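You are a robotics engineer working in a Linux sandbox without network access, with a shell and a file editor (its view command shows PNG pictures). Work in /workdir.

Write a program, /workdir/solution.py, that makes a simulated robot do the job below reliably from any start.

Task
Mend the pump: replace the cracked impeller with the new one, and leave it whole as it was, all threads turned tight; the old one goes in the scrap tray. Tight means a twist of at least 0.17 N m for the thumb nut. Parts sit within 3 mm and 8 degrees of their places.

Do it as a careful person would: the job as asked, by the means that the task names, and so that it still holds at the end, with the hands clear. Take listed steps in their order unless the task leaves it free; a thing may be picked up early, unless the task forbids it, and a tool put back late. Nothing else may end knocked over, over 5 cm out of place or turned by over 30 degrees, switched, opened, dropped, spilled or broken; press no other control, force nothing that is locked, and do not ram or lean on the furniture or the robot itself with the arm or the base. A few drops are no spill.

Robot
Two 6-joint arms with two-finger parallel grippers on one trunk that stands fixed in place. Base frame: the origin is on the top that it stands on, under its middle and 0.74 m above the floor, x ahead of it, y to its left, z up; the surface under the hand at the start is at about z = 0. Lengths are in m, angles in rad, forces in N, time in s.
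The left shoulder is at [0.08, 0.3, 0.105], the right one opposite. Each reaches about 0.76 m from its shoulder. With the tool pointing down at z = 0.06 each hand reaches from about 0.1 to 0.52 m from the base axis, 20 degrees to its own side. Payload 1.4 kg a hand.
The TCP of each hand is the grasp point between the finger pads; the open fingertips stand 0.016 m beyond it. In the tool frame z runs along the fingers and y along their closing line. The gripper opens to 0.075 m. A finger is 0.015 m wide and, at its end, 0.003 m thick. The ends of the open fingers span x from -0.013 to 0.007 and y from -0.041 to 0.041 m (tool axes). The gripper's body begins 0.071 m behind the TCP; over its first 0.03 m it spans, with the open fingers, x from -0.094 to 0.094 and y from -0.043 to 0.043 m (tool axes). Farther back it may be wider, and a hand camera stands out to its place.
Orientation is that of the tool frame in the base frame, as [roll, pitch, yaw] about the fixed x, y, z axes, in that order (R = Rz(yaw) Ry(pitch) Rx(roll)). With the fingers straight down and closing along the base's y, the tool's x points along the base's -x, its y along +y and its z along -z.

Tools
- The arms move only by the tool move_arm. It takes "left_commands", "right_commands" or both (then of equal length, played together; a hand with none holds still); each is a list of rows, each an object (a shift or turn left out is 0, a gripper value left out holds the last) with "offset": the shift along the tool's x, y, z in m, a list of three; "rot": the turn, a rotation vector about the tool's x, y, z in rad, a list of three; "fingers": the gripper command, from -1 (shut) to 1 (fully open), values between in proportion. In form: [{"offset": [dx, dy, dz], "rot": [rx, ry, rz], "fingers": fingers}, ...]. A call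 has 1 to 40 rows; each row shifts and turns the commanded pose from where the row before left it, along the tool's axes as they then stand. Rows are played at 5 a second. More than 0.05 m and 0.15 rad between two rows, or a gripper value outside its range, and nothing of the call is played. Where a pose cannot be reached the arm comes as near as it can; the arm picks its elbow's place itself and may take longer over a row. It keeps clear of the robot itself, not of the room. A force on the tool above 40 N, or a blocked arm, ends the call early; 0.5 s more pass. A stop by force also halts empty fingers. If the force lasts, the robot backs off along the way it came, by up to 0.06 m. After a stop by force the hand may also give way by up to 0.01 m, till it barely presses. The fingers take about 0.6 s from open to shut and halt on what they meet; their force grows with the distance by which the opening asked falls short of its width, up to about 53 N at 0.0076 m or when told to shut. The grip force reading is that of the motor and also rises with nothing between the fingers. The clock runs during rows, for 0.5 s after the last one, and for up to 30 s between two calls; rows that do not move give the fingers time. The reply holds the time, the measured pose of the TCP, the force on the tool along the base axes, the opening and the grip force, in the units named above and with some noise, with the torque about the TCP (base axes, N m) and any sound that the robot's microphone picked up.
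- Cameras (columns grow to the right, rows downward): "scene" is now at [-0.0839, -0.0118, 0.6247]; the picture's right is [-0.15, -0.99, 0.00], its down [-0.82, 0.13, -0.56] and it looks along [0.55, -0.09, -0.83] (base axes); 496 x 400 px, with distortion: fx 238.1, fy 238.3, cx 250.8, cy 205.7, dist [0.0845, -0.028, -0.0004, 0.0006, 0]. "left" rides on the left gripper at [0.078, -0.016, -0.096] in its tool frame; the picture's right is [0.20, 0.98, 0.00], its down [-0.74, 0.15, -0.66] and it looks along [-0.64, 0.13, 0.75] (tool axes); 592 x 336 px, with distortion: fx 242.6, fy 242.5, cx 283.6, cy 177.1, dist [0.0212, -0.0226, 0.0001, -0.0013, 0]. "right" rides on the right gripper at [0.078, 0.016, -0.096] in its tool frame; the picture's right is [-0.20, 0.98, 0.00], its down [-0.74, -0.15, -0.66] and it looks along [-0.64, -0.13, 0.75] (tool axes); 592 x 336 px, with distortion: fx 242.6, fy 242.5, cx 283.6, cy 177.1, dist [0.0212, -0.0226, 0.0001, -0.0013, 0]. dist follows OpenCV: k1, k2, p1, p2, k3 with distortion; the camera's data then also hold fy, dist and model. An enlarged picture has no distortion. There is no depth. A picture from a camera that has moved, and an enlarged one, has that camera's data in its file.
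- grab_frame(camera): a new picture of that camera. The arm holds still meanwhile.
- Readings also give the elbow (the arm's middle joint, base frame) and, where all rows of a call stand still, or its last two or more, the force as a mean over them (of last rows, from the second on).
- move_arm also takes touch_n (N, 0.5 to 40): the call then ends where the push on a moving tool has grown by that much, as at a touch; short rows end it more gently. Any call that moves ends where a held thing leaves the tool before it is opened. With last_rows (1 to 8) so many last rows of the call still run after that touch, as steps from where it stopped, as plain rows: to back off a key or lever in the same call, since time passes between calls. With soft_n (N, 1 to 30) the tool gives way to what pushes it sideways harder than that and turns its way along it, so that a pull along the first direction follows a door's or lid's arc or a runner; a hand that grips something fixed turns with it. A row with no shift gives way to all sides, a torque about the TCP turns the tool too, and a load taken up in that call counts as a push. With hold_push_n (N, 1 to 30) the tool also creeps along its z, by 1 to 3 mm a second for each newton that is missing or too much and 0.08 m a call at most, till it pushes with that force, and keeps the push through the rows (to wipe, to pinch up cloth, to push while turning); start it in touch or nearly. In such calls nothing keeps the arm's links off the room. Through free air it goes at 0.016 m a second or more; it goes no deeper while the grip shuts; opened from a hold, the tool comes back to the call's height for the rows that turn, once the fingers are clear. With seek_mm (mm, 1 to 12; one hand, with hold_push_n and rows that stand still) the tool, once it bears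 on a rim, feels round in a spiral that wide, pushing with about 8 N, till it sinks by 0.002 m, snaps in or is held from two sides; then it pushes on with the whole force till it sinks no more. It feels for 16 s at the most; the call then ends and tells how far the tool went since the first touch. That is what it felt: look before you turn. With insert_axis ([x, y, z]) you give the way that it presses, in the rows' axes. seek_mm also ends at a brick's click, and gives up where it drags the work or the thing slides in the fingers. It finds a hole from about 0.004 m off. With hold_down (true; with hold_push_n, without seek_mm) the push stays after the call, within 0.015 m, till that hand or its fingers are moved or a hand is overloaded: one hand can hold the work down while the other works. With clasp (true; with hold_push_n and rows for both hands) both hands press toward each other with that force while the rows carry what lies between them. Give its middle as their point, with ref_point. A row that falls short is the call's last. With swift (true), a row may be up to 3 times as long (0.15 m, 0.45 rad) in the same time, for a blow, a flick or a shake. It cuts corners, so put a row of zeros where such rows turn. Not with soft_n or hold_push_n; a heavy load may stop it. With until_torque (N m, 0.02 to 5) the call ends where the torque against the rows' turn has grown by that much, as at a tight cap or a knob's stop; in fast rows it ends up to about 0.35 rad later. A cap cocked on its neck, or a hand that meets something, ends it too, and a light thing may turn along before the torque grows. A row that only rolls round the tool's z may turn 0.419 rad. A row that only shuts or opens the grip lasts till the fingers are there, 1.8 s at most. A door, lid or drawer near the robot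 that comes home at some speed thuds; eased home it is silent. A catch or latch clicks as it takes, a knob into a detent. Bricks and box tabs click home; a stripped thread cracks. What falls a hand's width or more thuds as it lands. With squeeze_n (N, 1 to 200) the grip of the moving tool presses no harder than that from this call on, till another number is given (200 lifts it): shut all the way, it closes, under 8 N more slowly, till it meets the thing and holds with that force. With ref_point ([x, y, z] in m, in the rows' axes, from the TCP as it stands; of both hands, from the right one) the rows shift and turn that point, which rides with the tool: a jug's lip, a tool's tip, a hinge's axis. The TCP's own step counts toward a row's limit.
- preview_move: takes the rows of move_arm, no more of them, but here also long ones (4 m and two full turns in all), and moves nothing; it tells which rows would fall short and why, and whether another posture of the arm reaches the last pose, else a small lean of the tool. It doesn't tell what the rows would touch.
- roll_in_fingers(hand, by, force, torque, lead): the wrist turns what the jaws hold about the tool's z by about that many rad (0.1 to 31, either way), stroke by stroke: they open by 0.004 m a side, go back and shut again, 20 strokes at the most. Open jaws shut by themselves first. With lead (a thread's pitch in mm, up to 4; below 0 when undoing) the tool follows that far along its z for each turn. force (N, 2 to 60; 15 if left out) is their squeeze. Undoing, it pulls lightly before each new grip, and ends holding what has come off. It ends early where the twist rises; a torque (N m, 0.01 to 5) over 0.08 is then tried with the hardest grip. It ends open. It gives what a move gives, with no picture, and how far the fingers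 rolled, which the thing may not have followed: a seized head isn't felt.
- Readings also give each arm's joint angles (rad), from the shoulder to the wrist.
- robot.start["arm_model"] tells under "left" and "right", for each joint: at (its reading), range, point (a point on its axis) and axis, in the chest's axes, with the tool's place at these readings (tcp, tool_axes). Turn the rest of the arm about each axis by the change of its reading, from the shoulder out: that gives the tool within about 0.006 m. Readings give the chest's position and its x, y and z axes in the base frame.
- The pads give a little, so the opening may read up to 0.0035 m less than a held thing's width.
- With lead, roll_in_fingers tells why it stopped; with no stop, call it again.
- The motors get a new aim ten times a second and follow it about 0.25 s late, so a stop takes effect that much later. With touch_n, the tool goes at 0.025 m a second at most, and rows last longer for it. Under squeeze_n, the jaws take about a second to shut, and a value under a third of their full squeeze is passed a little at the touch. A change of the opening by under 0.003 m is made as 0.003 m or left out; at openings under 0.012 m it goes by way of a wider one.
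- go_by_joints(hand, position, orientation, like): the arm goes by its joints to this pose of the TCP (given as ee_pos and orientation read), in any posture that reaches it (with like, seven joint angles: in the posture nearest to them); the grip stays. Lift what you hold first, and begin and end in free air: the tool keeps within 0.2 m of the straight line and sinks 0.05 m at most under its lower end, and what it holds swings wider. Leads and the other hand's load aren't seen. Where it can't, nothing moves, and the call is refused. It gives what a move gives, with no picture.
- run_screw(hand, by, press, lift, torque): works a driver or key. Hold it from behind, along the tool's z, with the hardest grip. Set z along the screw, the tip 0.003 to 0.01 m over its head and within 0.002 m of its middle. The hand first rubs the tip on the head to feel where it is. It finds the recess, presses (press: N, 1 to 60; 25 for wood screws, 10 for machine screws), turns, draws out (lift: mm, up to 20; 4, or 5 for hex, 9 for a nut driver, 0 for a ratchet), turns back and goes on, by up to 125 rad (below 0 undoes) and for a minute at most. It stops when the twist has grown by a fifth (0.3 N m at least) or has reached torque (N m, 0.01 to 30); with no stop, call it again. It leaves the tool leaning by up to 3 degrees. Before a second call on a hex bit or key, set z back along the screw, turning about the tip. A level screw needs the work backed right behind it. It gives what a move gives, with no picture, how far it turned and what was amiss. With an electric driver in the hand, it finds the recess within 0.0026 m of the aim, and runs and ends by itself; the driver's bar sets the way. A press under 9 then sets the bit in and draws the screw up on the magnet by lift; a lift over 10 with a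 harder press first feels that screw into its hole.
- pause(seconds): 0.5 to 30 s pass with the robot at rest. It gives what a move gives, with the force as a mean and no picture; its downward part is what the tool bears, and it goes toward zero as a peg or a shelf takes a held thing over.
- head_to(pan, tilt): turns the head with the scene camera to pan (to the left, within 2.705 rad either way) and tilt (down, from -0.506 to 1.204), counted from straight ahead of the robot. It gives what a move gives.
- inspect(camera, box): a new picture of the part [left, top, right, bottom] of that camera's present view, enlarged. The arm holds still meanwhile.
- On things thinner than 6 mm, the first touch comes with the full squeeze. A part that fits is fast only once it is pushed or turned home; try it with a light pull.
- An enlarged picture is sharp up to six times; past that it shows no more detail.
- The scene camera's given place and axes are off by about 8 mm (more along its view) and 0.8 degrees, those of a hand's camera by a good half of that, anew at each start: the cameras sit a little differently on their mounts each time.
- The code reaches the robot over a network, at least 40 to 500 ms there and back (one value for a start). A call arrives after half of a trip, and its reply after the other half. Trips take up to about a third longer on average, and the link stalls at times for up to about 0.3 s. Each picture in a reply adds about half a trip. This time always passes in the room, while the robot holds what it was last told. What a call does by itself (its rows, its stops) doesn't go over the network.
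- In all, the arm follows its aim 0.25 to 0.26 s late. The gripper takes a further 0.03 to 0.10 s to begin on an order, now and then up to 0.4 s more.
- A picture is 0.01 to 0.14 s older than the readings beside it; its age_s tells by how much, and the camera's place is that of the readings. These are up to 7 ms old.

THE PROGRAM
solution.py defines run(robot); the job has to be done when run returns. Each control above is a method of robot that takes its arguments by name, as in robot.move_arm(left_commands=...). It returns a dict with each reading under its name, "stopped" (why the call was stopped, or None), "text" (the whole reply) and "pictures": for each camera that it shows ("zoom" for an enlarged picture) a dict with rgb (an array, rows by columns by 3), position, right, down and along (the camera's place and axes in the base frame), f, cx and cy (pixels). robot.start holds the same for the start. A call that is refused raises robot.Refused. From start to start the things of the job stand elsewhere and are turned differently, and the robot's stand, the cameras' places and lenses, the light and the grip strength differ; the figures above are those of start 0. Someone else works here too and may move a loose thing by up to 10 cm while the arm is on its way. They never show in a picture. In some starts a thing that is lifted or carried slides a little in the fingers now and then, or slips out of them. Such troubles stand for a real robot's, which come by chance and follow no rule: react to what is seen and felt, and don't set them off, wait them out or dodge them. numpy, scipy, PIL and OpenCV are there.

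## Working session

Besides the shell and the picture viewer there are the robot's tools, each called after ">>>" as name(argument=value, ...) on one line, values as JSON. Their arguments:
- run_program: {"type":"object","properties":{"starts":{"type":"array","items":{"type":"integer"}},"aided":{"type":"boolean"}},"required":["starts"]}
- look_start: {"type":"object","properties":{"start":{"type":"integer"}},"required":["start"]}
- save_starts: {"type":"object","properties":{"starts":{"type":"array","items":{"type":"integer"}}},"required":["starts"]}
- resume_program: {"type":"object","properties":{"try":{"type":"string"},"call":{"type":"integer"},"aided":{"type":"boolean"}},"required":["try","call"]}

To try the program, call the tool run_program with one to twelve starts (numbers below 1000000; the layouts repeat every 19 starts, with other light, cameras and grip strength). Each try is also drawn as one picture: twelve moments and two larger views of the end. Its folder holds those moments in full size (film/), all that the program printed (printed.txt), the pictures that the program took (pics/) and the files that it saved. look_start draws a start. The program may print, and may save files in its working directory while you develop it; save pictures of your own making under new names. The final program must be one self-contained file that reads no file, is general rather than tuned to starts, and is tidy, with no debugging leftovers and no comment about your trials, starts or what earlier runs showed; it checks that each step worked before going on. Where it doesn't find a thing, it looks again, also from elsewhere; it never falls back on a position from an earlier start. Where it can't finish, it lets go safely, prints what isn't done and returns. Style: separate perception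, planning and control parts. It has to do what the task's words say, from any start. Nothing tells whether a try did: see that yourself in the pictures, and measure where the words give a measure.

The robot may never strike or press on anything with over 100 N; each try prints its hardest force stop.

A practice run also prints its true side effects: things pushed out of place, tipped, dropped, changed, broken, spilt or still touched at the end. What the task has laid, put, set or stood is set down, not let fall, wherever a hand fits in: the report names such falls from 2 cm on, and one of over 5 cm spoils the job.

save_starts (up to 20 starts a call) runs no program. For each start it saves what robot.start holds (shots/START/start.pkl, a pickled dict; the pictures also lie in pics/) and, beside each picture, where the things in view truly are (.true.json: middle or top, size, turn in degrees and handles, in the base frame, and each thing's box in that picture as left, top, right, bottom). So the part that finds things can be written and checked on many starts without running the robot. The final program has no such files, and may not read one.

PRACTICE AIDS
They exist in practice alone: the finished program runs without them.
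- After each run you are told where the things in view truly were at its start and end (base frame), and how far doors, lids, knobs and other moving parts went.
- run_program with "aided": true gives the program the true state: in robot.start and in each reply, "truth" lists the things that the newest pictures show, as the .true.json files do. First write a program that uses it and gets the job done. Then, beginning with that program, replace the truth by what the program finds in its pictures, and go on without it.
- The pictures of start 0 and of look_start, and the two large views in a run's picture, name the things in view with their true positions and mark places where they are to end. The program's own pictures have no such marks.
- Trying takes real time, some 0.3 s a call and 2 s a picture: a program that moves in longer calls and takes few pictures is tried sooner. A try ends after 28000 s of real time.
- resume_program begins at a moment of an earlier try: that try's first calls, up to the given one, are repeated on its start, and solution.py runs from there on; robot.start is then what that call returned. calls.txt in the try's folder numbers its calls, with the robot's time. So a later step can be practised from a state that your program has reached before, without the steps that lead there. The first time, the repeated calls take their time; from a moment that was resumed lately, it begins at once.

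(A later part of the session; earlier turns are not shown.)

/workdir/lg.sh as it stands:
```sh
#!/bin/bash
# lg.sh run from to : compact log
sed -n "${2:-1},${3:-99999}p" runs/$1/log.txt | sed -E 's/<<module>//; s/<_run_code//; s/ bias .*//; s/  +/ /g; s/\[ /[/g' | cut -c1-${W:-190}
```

```bash
cd /workdir; ./lg.sh 022_start0 1 330 | grep -v "settle<\|swing_back\|corrected\|shut<close_on<regrip" | awk '/^ T/{t=$0; next} {if(t!="" && $0 ~ /fit|dip|let_go/) print t; t=""; print}' | sed -E 's/ f \[.*mz/ mz/' | head -190
```

```text
=== STEP 6 fit the new impeller
275 460 r travel<pick_up<put_in [188.1 97.2 85.5] [-0.5 0.1] roll -0.01 lag [4 2 21 -16 7 -7] mz 0.03 w 0.0366
 fit 0 pick_up<put_in<fit_new 0.89 183 at [192.7 99.0 -0.6] by [2.7 3.0 -0.6] [-0.1 0.5 -0.0] 0.9s
277 462 r travel<pick_up<put_in [192.8 99.0 60.7] [-0.2 -0.5] roll -0.38 lag [-5 -21 18 -14 7 6] mz 0.0 w 0.0366
 fit 1 pick_up<put_in<fit_new 0.95 171 at [195.0 98.2 1.0] by [2.3 -0.9 1.6] [0.3 0.1 -0.2] 0.1s
280 465 r move<come_down_on<pick_up [194.0 98.0 40.6] [-0.3 -0.4] roll -0.38 lag [-3 -5 10 -9 2 -9] mz 0.01 w 0.0366
282 469 r shut<close_on<pick_up [193.5 98.7 44.9] [-0.2 -0.3] roll -0.38 lag [-1 3 10 -8 0 -2] mz 0.04 w 0.0129
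283 470 r move<pick_up<put_in [193.3 99.0 60.5] [-0.2 -0.3] roll -0.38 lag [-1 8 -1 1 0 1] mz 0.02 w 0.0108 part [193.7 99.4 16.7]
284 474 r travel<mate<put_in [327.3 -47.7 128.8] [-0.7 -0.5] roll -1.51 lag [-7 17 0 -9 4 -2] mz 0.02 w 0.0108 part [327.4 -48.7 84.9]
 fit 2 sight_pump<hover<mate 0.82 204 at [330.6 -50.2 -0.3] by [0.6 -2.2 -0.3] [-0.1 0.2 -0.3] 0.0s
 fit 3 regard_grip<hover<mate 0.80 118 at [325.7 -45.7 86.2] by [-0.9 1.0 0.9] [0.4 -0.2 0.5] 0.0s
286 476 r move<hover<mate [329.4 -48.4 119.2] [-0.4 -0.5] roll -1.51 lag [-6 11 5 -9 6 -5] mz -0.01 w 0.0108 part [328.8 -48.4 76.2]
 T new impeller (0.33, -0.048, 0.097) -30.0 1
 fit 4 sight_pump<hover<mate 0.82 219 at [329.5 -47.7 0.5] by [-0.5 0.3 0.5] [0.0 0.1 0.0] 0.0s
 fit 5 regard_grip<hover<mate 0.90 114 at [330.0 -47.3 77.7] by [-0.8 1.1 2.1] [0.9 1.0 -0.2] 0.0s
 T new impeller (0.33, -0.048, 0.091) -31.0 2
290 481 r dip<mate<put_in [330.9 -48.1 112.1] [-0.9 -1.1] roll -1.51 lag [1 26 0 -1 2 0] mz -0.03 w 0.015 part [329.2 -47.6 71.2]
291 482 r slide<mate<put_in [330.0 -47.0 112.3] [0.0 -1.2] roll -1.51 lag [5 -10 21 -19 15 4] mz 0.01 w 0.015 part [328.9 -46.5 71.3]
292 483 r slide<mate<put_in [330.1 -47.1 110.6] [0.3 -1.3] roll -1.51 lag [-2 18 20 -13 24 -8] mz -0.01 w 0.015 part [329.2 -46.7 69.7]
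293 484 r slide<mate<put_in [330.7 -47.8 110.0] [0.3 -1.1] roll -1.51 lag [0 25 23 -14 26 -6] mz 0.01 w 0.015 part [329.8 -47.2 69.1]
294 486 r slide<mate<put_in [330.3 -47.4 109.2] [0.3 -1.3] roll -1.51 lag [1 38 34 -19 36 3] mz 0.01 w 0.015 part [329.4 -47.0 68.3]
295 487 r slide<mate<put_in [330.2 -47.7 107.6] [0.3 -1.3] roll -1.51 lag [-1 49 35 -16 47 3] mz -0.01 w 0.015 part [329.4 -47.3 66.7]
296 488 r slide<mate<put_in [330.6 -48.1 107.6] [0.2 -1.4] roll -1.51 lag [0 51 33 -15 46 2] mz 0.02 w 0.015 part [329.7 -47.8 66.7]
297 489 r slide<mate<put_in [330.4 -47.5 105.9] [0.3 -1.4] roll -1.51 lag [0 59 40 -14 58 1] mz 0.04 w 0.015 part [329.5 -47.1 65.0]
298 490 r relax<slide<mate [329.8 -46.9 107.1] [0.0 -1.1] roll -1.51 lag [1 0 3 -3 7 2] mz 0.02 w 0.015 part [328.8 -46.3 66.1]
299 491 r shut<put_in<fit_new [329.9 -46.8 107.2] [-0.1 -1.2] roll -1.51 lag [0 -3 5 -5 0 -2] mz 0.01 w 0.0144 part [328.8 -46.3 66.3]
300 492 r slide<put_in<fit_new [330.2 -47.4 107.2] [0.1 -1.2] roll -1.51 lag [1 -1 19 -17 15 0] mz 0.04 w 0.0144 part [329.2 -46.9 66.3]
301 494 r slide<put_in<fit_new [330.1 -47.3 106.7] [0.1 -1.5] roll -1.51 lag [0 16 31 -23 23 1] mz 0.01 w 0.0144 part [329.1 -47.0 65.8]
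302 495 r slide<put_in<fit_new [330.5 -47.6 106.5] [0.1 -1.4] roll -1.51 lag [-1 22 41 -28 36 1] mz -0.04 w 0.0144 part [329.5 -47.3 65.5]
303 496 r slide<put_in<fit_new [330.4 -47.5 106.1] [0.3 -1.3] roll -1.51 lag [0 39 44 -25 47 -1] mz 0.01 w 0.0144 part [329.6 -47.1 65.2]
 T new impeller (0.33, -0.047, 0.085) -31.0 2
304 497 r slide<put_in<fit_new [330.9 -48.0 105.3] [0.2 -1.4] roll -1.51 lag [0 61 55 -28 58 -1] mz -0.02 w 0.0144 part [330.0 -47.7 64.4]
 T new impeller (0.33, -0.048, 0.081) -31.0 2
305 499 r slide<put_in<fit_new [330.3 -47.4 101.2] [0.1 -1.7] roll -1.51 lag [-1 64 56 -25 67 -3] mz -0.01 w 0.0144 part [329.3 -47.2 60.3]
 T new impeller (0.33, -0.048, 0.076) -31.0 2
306 500 r slide<put_in<fit_new [331.2 -48.3 95.9] [0.2 -1.6] roll -1.51 lag [-2 56 50 -20 62 -7] mz -0.03 w 0.0144 part [330.3 -48.1 55.0]
 T new impeller (0.33, -0.048, 0.071) -31.0 2
307 501 r slide<put_in<fit_new [330.5 -47.8 90.9] [0.2 -1.5] roll -1.51 lag [1 56 43 -16 59 -2] mz -0.04 w 0.0144 part [329.5 -47.5 50.0]
 T new impeller (0.33, -0.048, 0.07) -31.0 2
308 502 r slide<put_in<fit_new [330.9 -48.0 90.2] [0.3 -1.5] roll -1.51 lag [0 57 55 -30 55 -1] mz -0.03 w 0.0144 part [330.0 -47.7 49.3]
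309 503 r slide<put_in<fit_new [331.0 -48.3 89.9] [0.4 -1.4] roll -1.51 lag [1 73 61 -30 64 -2] mz 0.0 w 0.0144 part [330.2 -47.9 49.0]
310 505 r slide<put_in<fit_new [330.2 -47.6 89.5] [0.4 -1.6] roll -1.51 lag [-1 92 72 -34 74 -3] mz 0.01 w 0.0144 part [329.4 -47.3 48.6]
 T new impeller (0.33, -0.048, 0.07) -31.0 1
311 506 r slide<put_in<fit_new [330.0 -49.4 87.8] [0.3 -1.5] roll -1.51 lag [-2 107 70 -32 83 0] mz -0.03 w 0.0144 part [329.1 -49.1 46.9]
312 507 r slide<put_in<fit_new [329.0 -48.8 87.5] [0.2 -1.6] roll -1.51 lag [1 109 76 -41 87 5] mz 0.03 w 0.0144 part [328.0 -48.6 46.6]
 T new impeller (0.33, -0.048, 0.069) -31.0 0
313 508 r slide<put_in<fit_new [329.5 -49.7 83.2] [-0.1 -1.9] roll -1.51 lag [-1 115 78 -40 97 6] mz 0.01 w 0.0144 part [328.3 -49.7 42.3]
314 510 r slide<put_in<fit_new [329.1 -49.2 83.1] [0.1 -1.7] roll -1.51 lag [1 112 87 -54 96 5] mz 0.02 w 0.0144 part [328.0 -49.0 42.1]
315 511 r slide<put_in<fit_new [329.1 -49.6 82.8] [0.1 -1.9] roll -1.51 lag [-1 132 97 -57 106 6] mz 0.03 w 0.0144 part [328.0 -49.6 41.8]
316 512 r relax<slide<put_in [329.1 -47.6 90.6] [0.8 -0.9] roll -1.51 lag [-1 17 6 -3 7 -2] mz 0.11 w 0.0144 part [328.6 -46.8 49.7]
317 513 r let_go<put_in<fit_new [326.7 -45.9 91.2] [0.6 -1.0] roll -1.52 lag [-7 0 2 -6 1 -5] mz 0.03 w 0.0363
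318 514 r move<put_in<fit_new [325.6 -46.3 112.3] [0.3 -1.3] roll -1.52 lag [4 -4 -8 1 5 3] mz 0.04 w 0.0363
 fit 6 sight_pump<fit_new 0.87 278 at [328.9 -47.0 -0.1] by [-1.1 1.0 -0.1] [-0.0 0.0 0.3] 0.0s
 fit 7 fit_new 0.86 98 at [330.1 -48.1 50.2] by [0.1 -0.1 0.6] [0.2 -0.1 -0.8] 0.0s
CHECKPOINT 6 call 319
=== STEP 7 put the cover on
320 518 r travel<pick_up<put_in [400.4 -206.4 64.8] [-0.0 0.1] roll -0.01 lag [-8 12 6 -9 -5 -11] mz -0.02 w 0.0462
 fit 8 pick_up<put_in<put_on_cover 0.70 182 at [403.7 -211.4 0.3] by [1.9 -3.7 0.7] [-0.3 0.0 3.4] 1.5s
322 521 r travel<pick_up<put_in [403.8 -210.8 51.5] [0.2 0.0] roll 0.00 lag [-7 14 10 -8 2 -5] mz -0.01 w 0.0462
 fit 9 pick_up<put_in<put_on_cover 0.67 184 at [404.1 -211.6 -0.6] by [0.4 -0.2 -0.9] [-0.1 0.2 -0.3] 0.1s
324 523 r move<come_down_on<pick_up [402.5 -211.1 45.1] [-0.2 -0.1] roll 0.00 lag [-5 13 4 -9 -1 2] mz 0.02 w 0.0462
325 524 r move<come_down_on<pick_up [402.6 -210.6 22.8] [-0.3 -0.1] roll -0.00 lag [-5 10 6 -9 -1 -3] mz 0.03 w 0.0462
326 526 r shut<close_on<pick_up [402.3 -210.2 22.9] [-0.3 -0.1] roll -0.00 lag [-1 1 -1 0 0 1] mz 0.01 w 0.0249
327 527 r move<pick_up<put_in [400.6 -210.1 29.3] [-0.9 -0.3] roll -0.00 lag [-2 -23 -24 23 -2 -1] mz -0.02 w 0.0249 part [401.8 -209.8 5.7]
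328 531 r travel<mate<put_in [355.6 -52.6 117.9] [-0.6 0.0] roll -0.95 lag [-3 -3 3 2 -5 -4] mz -0.01 w 0.0249 part [356.9 -53.0 94.4]
 T pump cover (0.357, -0.052, 0.106) -92.0 1
 fit 10 sight_pump<hover<mate 0.82 186 at [330.1 -48.4 0.1] by [0.1 -0.4 0.1] [0.0 -0.2 -0.1] 0.0s
 fit 11 regard_grip<hover<mate 0.72 133 at [357.3 -52.6 93.5] by [0.3 -0.1 -0.7] [-0.2 -0.7 -1.2] 0.0s
330 533 r move<hover<mate [332.7 -48.2 112.9] [0.4 0.5] roll -0.99 lag [9 -20 10 4 -17 0] mz 0.02 w 0.0249 part [334.6 -48.5 88.7]
 T pump cover (0.331, -0.05, 0.102) -91.0 2
 fit 12 sight_pump<hover<mate 0.70 60 at [329.7 -47.8 0.1] by [-0.3 0.2 0.1] [-0.0 0.0 0.0] 0.0s
 fit 13 regard_grip<hover<mate 0.70 145 at [330.8 -49.6 89.8] by [-0.7 0.2 0.7] [0.4 1.9 0.8] 0.0s
 T pump cover (0.33, -0.048, 0.099) -91.0 1
 fit 14 sight_pump<hover<mate 0.79 46 at [330.7 -48.2 -0.1] by [0.7 -0.2 -0.1] [-0.0 -0.1 -0.1] 0.0s
 fit 15 regard_grip<hover<mate 0.73 149 at [329.8 -48.0 87.3] by [0.0 -0.0 -0.1] [0.0 -0.1 -1.5] 0.0s
 T pump cover (0.33, -0.048, 0.099) -90.0 1
 fit 16 sight_pump<hover<mate 0.78 46 at [329.9 -48.6 0.2] by [-0.1 -0.6 0.2] [-0.0 0.0 -0.1] 0.0s
 fit 17 regard_grip<hover<mate 0.72 150 at [329.6 -48.0 87.6] by [-0.0 0.0 0.1] [0.0 0.1 -0.4] 0.0s
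 T pump cover (0.33, -0.049, 0.099) -90.0 1
 fit 18 sight_pump<hover<mate 0.78 47 at [329.9 -47.6 -0.2] by [-0.1 0.4 -0.2] [-0.0 0.0 0.1] 0.0s
 fit 19 regard_grip<hover<mate 0.71 150 at [330.0 -48.8 87.6] by [0.0 0.0 0.0] [-0.0 -0.1 -0.2] 0.0s
 T pump cover (0.331, -0.048, 0.089) -90.0 2
359 565 r dip<mate<put_in [329.2 -47.7 100.5] [-0.2 -1.5] roll -0.97 lag [0 2 -4 7 0 -1] mz 0.0 w 0.0249 part [330.2 -48.5 77.0]
360 566 r shut<put_in<put_on_cover [329.2 -47.7 100.4] [-0.2 -1.5] roll -0.97 lag [0 0 0 0 0 0] mz 0.0 w 0.0249 part [330.2 -48.5 76.9]
361 567 r slide<put_in<put_on_cover [329.0 -47.4 96.7] [1.1 -0.3] roll -0.97 lag [-3 -20 22 -17 -11 -5] mz -0.02 w 0.0249 part [330.5 -47.8 73.2]
362 569 r slide<put_in<put_on_cover [329.0 -47.4 95.6] [1.4 0.0] roll -0.97 lag [-3 -11 21 -16 -9 -8] mz 0.0 w 0.0249 part [330.7 -47.7 72.1]
363 570 r slide<put_in<put_on_cover [328.9 -47.4 95.2] [1.7 0.1] roll -0.98 lag [-3 15 25 -19 0 -10] mz 0.05 w 0.0249 part [330.7 -47.6 71.7]
364 571 r slide<put_in<put_on_cover [329.5 -48.0 94.8] [1.7 0.1] roll -0.97 lag [-2 39 35 -26 7 -9] mz -0.1 w 0.0249 part [331.3 -48.2 71.3]
365 572 r relax<slide<put_in [329.2 -47.9 95.8] [1.7 0.1] roll -0.97 lag [0 2 2 -2 1 0] mz 0.01 w 0.0249 part [331.0 -48.1 72.3]
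366 573 r let_go<put_in<put_on_cover [328.9 -47.6 95.9] [1.7 0.1] roll -0.97 lag [-1 0 0 0 0 -1] mz 0.01 w 0.0459
367 574 r move<put_in<put_on_cover [327.9 -48.0 112.6] [0.9 -0.5] roll -0.97 lag [3 -23 -10 3 7 6] mz 0.04 w 0.0459
CHECKPOINT 7 call 367
=== STEP 8 screw on thumb nut 1
368 578 r travel<pick_up<screw_on [204.2 -43.8 68.8] [-0.3 0.3] roll 0.37 lag [-4 17 10 -14 0 -11] mz -0.02 w 0.0429
 fit 20 pick_up<screw_on 0.96 64 at [207.7 -44.5 0.0] by [-0.4 0.5 -1.3] [0.1 0.1 0.0] 0.1s
370 579 r travel<pick_up<screw_on [205.6 -44.4 43.1] [-0.0 -0.0] roll 0.37 lag [-10 16 12 -16 8 -12] mz 0.03 w 0.0429
 fit 21 pick_up<screw_on 0.84 64 at [208.6 -44.5 -0.5] by [1.0 0.1 -0.5] [0.2 -0.1 -0.0] 0.1s
372 581 r move<come_down_on<pick_up [206.7 -43.9 36.7] [-0.1 -0.1] roll 0.38 lag [-11 11 11 -12 1 -13] mz -0.06 w 0.0429
375 585 r move<come_down_on<pick_up [207.3 -44.1 25.4] [-0.1 -0.1] roll 0.38 lag [-8 10 12 -13 2 -8] mz -0.02 w 0.0429
376 586 r shut<close_on<pick_up [205.9 -44.8 25.3] [-0.3 -0.4] roll 0.38 lag [-2 0 -1 -4 1 -3] mz 0.01 w 0.0213
377 587 r move<pick_up<screw_on [205.0 -45.2 38.9] [-0.6 -0.8] roll 0.38 lag [-1 -18 -4 0 1 1] mz -0.01 w 0.0213 part [204.9 -44.6 13.2]
378 591 r travel<mate<screw_on [370.3 -50.4 123.0] [0.0 -0.5] roll 2.05 lag [2 0 -11 2 9 1] mz 0.05 w 0.0213 part [369.4 -50.2 97.2]
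 fit 22 sight_pump<hover<mate 0.78 163 at [334.0 -47.3 0.1] by [4.0 0.7 0.1] [0.5 -0.1 -0.3] 0.0s
 fit 23 regard_grip<hover<mate 0.99 43 at [365.7 -49.6 97.3] by [0.1 0.3 0.2] [-0.3 -0.3 0.0] 0.0s
380 592 r move<hover<mate [370.2 -49.1 115.8] [0.0 0.1] roll 2.05 lag [-6 -11 3 -8 -2 -3] mz -0.04 w 0.0213 part [369.4 -48.4 90.2]
 T thumb nut (0.371, -0.05, 0.103) -129.0 0
 fit 24 sight_pump<hover<mate 0.83 159 at [329.1 -47.4 -0.4] by [-0.9 0.6 -0.4] [0.1 0.3 0.2] 0.0s
 fit 25 regard_grip<hover<mate 0.99 43 at [370.1 -49.5 93.3] by [0.2 -0.2 0.2] [-0.2 -0.1 -0.0] 0.0s
 T thumb nut (0.371, -0.05, 0.101) -128.0 0
 fit 26 sight_pump<hover<mate 0.80 156 at [329.7 -48.1 0.2] by [-0.3 -0.1 0.2] [0.1 0.1 0.0] 0.0s
 fit 27 regard_grip<hover<mate 0.99 43 at [369.5 -49.0 91.8] by [0.2 -0.2 0.3] [-0.1 -0.1 -0.0] 0.0s
 T thumb nut (0.372, -0.049, 0.102) -128.0 0
 fit 28 sight_pump<hover<mate 0.78 154 at [330.6 -48.3 -0.1] by [0.6 -0.3 -0.1] [-0.0 -0.0 0.0] 0.0s
 fit 29 regard_grip<hover<mate 0.99 43 at [370.7 -48.2 92.8] by [0.2 -0.2 0.3] [-0.2 -0.1 -0.0] 0.0s
 T thumb nut (0.371, -0.048, 0.091) -128.0 1
400 614 r dip<mate<screw_on [370.1 -47.4 107.0] [-0.8 -1.1] roll 2.06 lag [0 15 0 0 6 -1] mz -0.01 w 0.0213 part [369.6 -47.7 82.2]
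401 616 r slide<screw_on [370.3 -47.7 106.0] [-0.3 0.1] roll 2.07 lag [-10 -11 17 -17 -12 -10] mz -0.02 w 0.0213 part [369.9 -47.6 81.3]
402 616 r relax<slide<screw_on [370.1 -47.8 106.1] [-0.3 -0.1] roll 2.07 lag [-1 0 0 -1 -3 -1] mz 0.04 w 0.0213 part [369.8 -47.7 81.3]
403 619 r wind<screw_on [368.3 -46.6 104.4] [-0.2 -0.0] roll -2.04 lag [-1 -10 10 -12 6 18] mz 0.05 w 0.0213 part [368.2 -46.9 79.6]
 fit 30 sight_pump<gauge_nut<regrip 0.75 142 at [331.1 -47.5 0.6] by [1.1 0.5 0.6] [0.1 -0.2 -0.2] 0.0s
 fit 31 gauge_nut<regrip<screw_on 0.65 62 at [371.0 -48.0 81.8] by [-0.0 0.0 1.2] [-0.0 -0.0 0.0] 0.0s
409 630 r wind<screw_on [367.8 -47.0 102.3] [-0.3 0.1] roll -2.04 lag [0 -7 6 -11 11 16] mz 0.03 w 0.0216 part [367.5 -45.9 80.2]
 fit 32 sight_pump<gauge_nut<regrip 0.79 143 at [329.3 -48.0 -0.1] by [-0.7 -0.0 -0.1] [0.1 0.1 0.0] 0.0s
 fit 33 gauge_nut<regrip<screw_on 0.67 64 at [371.0 -48.0 81.3] by [-0.0 -0.0 0.1] [-0.0 -0.0 0.0] 0.0s
413 638 r wind<screw_on [368.5 -46.3 104.3] [-0.6 0.2] roll -2.04 lag [2 -14 16 -16 4 19] mz 0.03 w 0.0219 part [368.1 -45.7 79.4]
416 646 r wind<screw_on [368.6 -47.2 102.8] [-0.8 -0.2] roll -2.04 lag [2 -19 14 -16 9 19] mz 0.07 w 0.0219 part [368.2 -47.0 78.5]
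 fit 34 sight_pump<gauge_nut<regrip 0.79 143 at [329.3 -48.3 -0.2] by [-0.7 -0.3 -0.2] [-0.1 0.0 0.0] 0.0s
 fit 35 gauge_nut<regrip<screw_on 0.62 64 at [371.0 -48.0 80.0] by [0.0 -0.0 0.1] [-0.0 -0.0 0.0] 0.0s
420 654 r wind<screw_on [368.5 -47.1 101.7] [-0.3 -0.1] roll -2.05 lag [0 -9 2 -6 3 8] mz 0.05 w 0.0216 part [367.8 -44.5 78.5]
423 662 r wind<screw_on [368.6 -46.5 99.6] [-0.5 -0.4] roll -2.04 lag [-1 -20 17 -17 2 19] mz 0.07 w 0.0216 part [368.1 -45.6 77.5]
426 670 r wind<screw_on [368.7 -47.1 102.4] [-0.1 -0.2] roll -2.05 lag [-1 -8 1 -4 5 9] mz 0.07 w 0.0216 part [368.3 -45.6 77.2]
 T thumb nut (0.371, -0.048, 0.085) 32.0 0
 fit 36 sight_pump<gauge_nut<regrip 0.77 141 at [330.6 -48.2 -0.4] by [0.6 -0.2 -0.4] [0.0 -0.0 -0.0] 0.0s
 fit 37 gauge_nut<regrip<screw_on 0.63 64 at [371.0 -48.0 77.9] by [0.0 -0.0 -0.1] [-0.0 -0.0 0.0] 0.0s
430 678 r wind<screw_on [368.5 -47.2 99.0] [-0.6 -0.4] roll -2.04 lag [0 -19 17 -19 6 19] mz 0.06 w 0.0219 part [367.6 -43.7 76.1]
433 686 r wind<screw_on [368.2 -45.5 99.5] [-0.5 -0.2] roll -2.05 lag [-3 -17 13 -13 9 11] mz 0.07 w 0.0219 part [367.8 -44.6 75.3]
 fit 38 sight_pump<gauge_nut<regrip 0.74 137 at [330.1 -47.6 0.2] by [0.1 0.4 0.2] [0.1 -0.0 -0.1] 0.0s
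 fit 39 gauge_nut<regrip<screw_on 0.67 64 at [371.0 -48.0 76.7] by [0.0 -0.0 0.1] [-0.0 0.0 -0.0] 0.0s
437 694 r wind<screw_on [368.2 -47.4 100.2] [-0.4 -0.5] roll -2.02 lag [-1 -17 14 -15 3 35] mz 0.18 w 0.0219 part [367.8 -46.4 75.0]
 fit 40 sight_pump<gauge_nut<regrip 0.76 136 at [329.4 -48.3 -0.2] by [-0.6 -0.3 -0.2] [-0.0 0.1 0.1] 0.0s
 fit 41 gauge_nut<regrip<screw_on 0.68 64 at [371.0 -48.0 76.5] by [0.0 0.0 0.5] [-0.0 0.0 0.0] 0.0s
441 702 r wind<screw_on [369.3 -48.3 97.9] [0.1 -0.3] roll -1.21 lag [-10 -9 2 -2 2 29] mz 0.22 w 0.0219 part [368.1 -47.6 74.9]
442 703 r let_go<leave_nut<screw_on [368.3 -47.6 97.8] [-0.0 -0.4] roll -1.21 lag [-3 -1 2 -3 -1 0] mz 0.01 w 0.0336
443 704 r move<leave_nut<screw_on [366.1 -47.6 117.5] [-0.4 -0.3] roll -1.21 lag [-1 15 -17 6 8 -1] mz -0.01 w 0.0336
CHECKPOINT 8 call 443
=== STEP 9 screw on thumb nut 2
444 708 r travel<pick_up<screw_on [205.6 -117.1 64.8] [-0.4 0.1] roll 0.75 lag [-5 5 16 -12 5 -11] mz -0.01 w 0.0426
 fit 42 pick_up<screw_on 0.99 64 at [208.4 -118.7 -0.2] by [0.4 1.5 0.4] [-0.0 -0.1 0.0] 0.1s
446 710 r travel<pick_up<screw_on [207.4 -117.6 40.1] [-0.2 0.0] roll 0.76 lag [-8 8 11 -8 11 -8] mz -0.01 w 0.0426
 fit 43 pick_up<screw_on 0.88 64 at [208.8 -118.3 -0.8] by [0.4 0.4 -0.6] [-0.1 -0.1 -0.0] 0.1s
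448 711 r move<come_down_on<pick_up [207.2 -118.7 35.6] [-0.3 -0.1] roll 0.76 lag [-6 11 7 -11 10 -2] mz 0.03 w 0.0426
449 713 r move<come_down_on<pick_up [207.0 -118.0 23.9] [-0.2 -0.2] roll 0.75 lag [-6 9 8 -10 8 -5] mz 0.01 w 0.0426
450 714 r shut<close_on<pick_up [206.4 -117.7 23.9] [-0.4 -0.2] roll 0.75 lag [-1 -1 1 -2 2 1] mz -0.03 w 0.0213
451 715 r move<pick_up<screw_on [205.1 -118.4 38.6] [-0.8 -0.4] roll 0.75 lag [0 -13 -6 0 3 -2] mz 0.01 w 0.0213 part [204.8 -119.2 13.9]
452 718 r travel<mate<screw_on [306.1 -11.7 123.3] [-0.2 -0.2] roll 2.04 lag [-6 15 -3 0 14 -11] mz -0.02 w 0.0213 part [306.5 -11.9 98.6]
 fit 44 sight_pump<hover<mate 0.74 227 at [331.1 -47.1 0.7] by [1.1 0.9 0.7] [0.2 -0.2 0.1] 0.0s
 fit 45 regard_grip<hover<mate 1.00 22 at [304.6 -11.7 96.8] by [-1.3 0.8 -1.0] [-0.5 -1.0 0.0] 0.0s
454 720 r move<hover<mate [307.3 -12.8 114.4] [-1.2 0.4] roll 2.05 lag [-10 -13 1 -6 0 -11] mz -0.02 w 0.0213 part [306.1 -12.0 88.8]
 T thumb nut (0.311, -0.015, 0.101) 91.0 0
 fit 46 sight_pump<hover<mate 0.66 233 at [329.2 -47.5 0.1] by [-0.8 0.5 0.1] [-0.1 -0.1 0.1] 0.1s
 fit 47 regard_grip<hover<mate 1.00 35 at [309.2 -14.0 91.3] by [0.5 -0.2 0.9] [-0.1 0.2 -0.0] 0.0s
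 T thumb nut (0.31, -0.014, 0.101) 91.0 1
 fit 48 sight_pump<hover<mate 0.67 230 at [329.9 -47.7 -0.1] by [-0.1 0.3 -0.1] [-0.1 -0.1 0.2] 0.0s
 fit 49 regard_grip<hover<mate 1.00 37 at [309.6 -12.7 91.5] by [0.2 -0.1 0.2] [-0.1 -0.0 -0.0] 0.0s
 T thumb nut (0.31, -0.012, 0.09) 91.0 0
466 733 r dip<mate<screw_on [308.1 -11.6 105.2] [-1.8 -0.8] roll 2.06 lag [-2 10 0 0 9 -3] mz 0.06 w 0.0213 part [307.3 -11.7 80.5]
467 735 r slide<screw_on [309.9 -12.8 105.6] [-1.4 0.1] roll 2.06 lag [-3 -18 28 -25 11 -9] mz -0.01 w 0.0213 part [309.3 -12.4 80.9]
468 736 r relax<slide<screw_on [308.7 -12.3 105.3] [-1.4 0.0] roll 2.06 lag [-3 0 -1 -1 0 -1] mz 0.01 w 0.0213 part [308.0 -12.0 80.6]
```

```bash
cd /workdir && ls && ls runs && wc -l src/*
```

```text
build.py
dev
kin0.py
lg.sh
mk.py
mont.py
pics
runs
shots
solution.py
src
start0
002_start17
003_start17
004_start0
005_start0
006_start0
007_start0
007_start1
007_start2
008_start0
009_start0
010_start0
011_start0
012_start0
013_start0
014_start0
015_start0
016_start0
017_start0
018_start0
019_start0
020_start0
021_start0
022_start0
  101 src/1_geometry.py
  337 src/2_perception.py
  181 src/3_planning.py
  208 src/4_control.py
  469 src/5_job.py
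   97 src/harness.py
 1393 total
```

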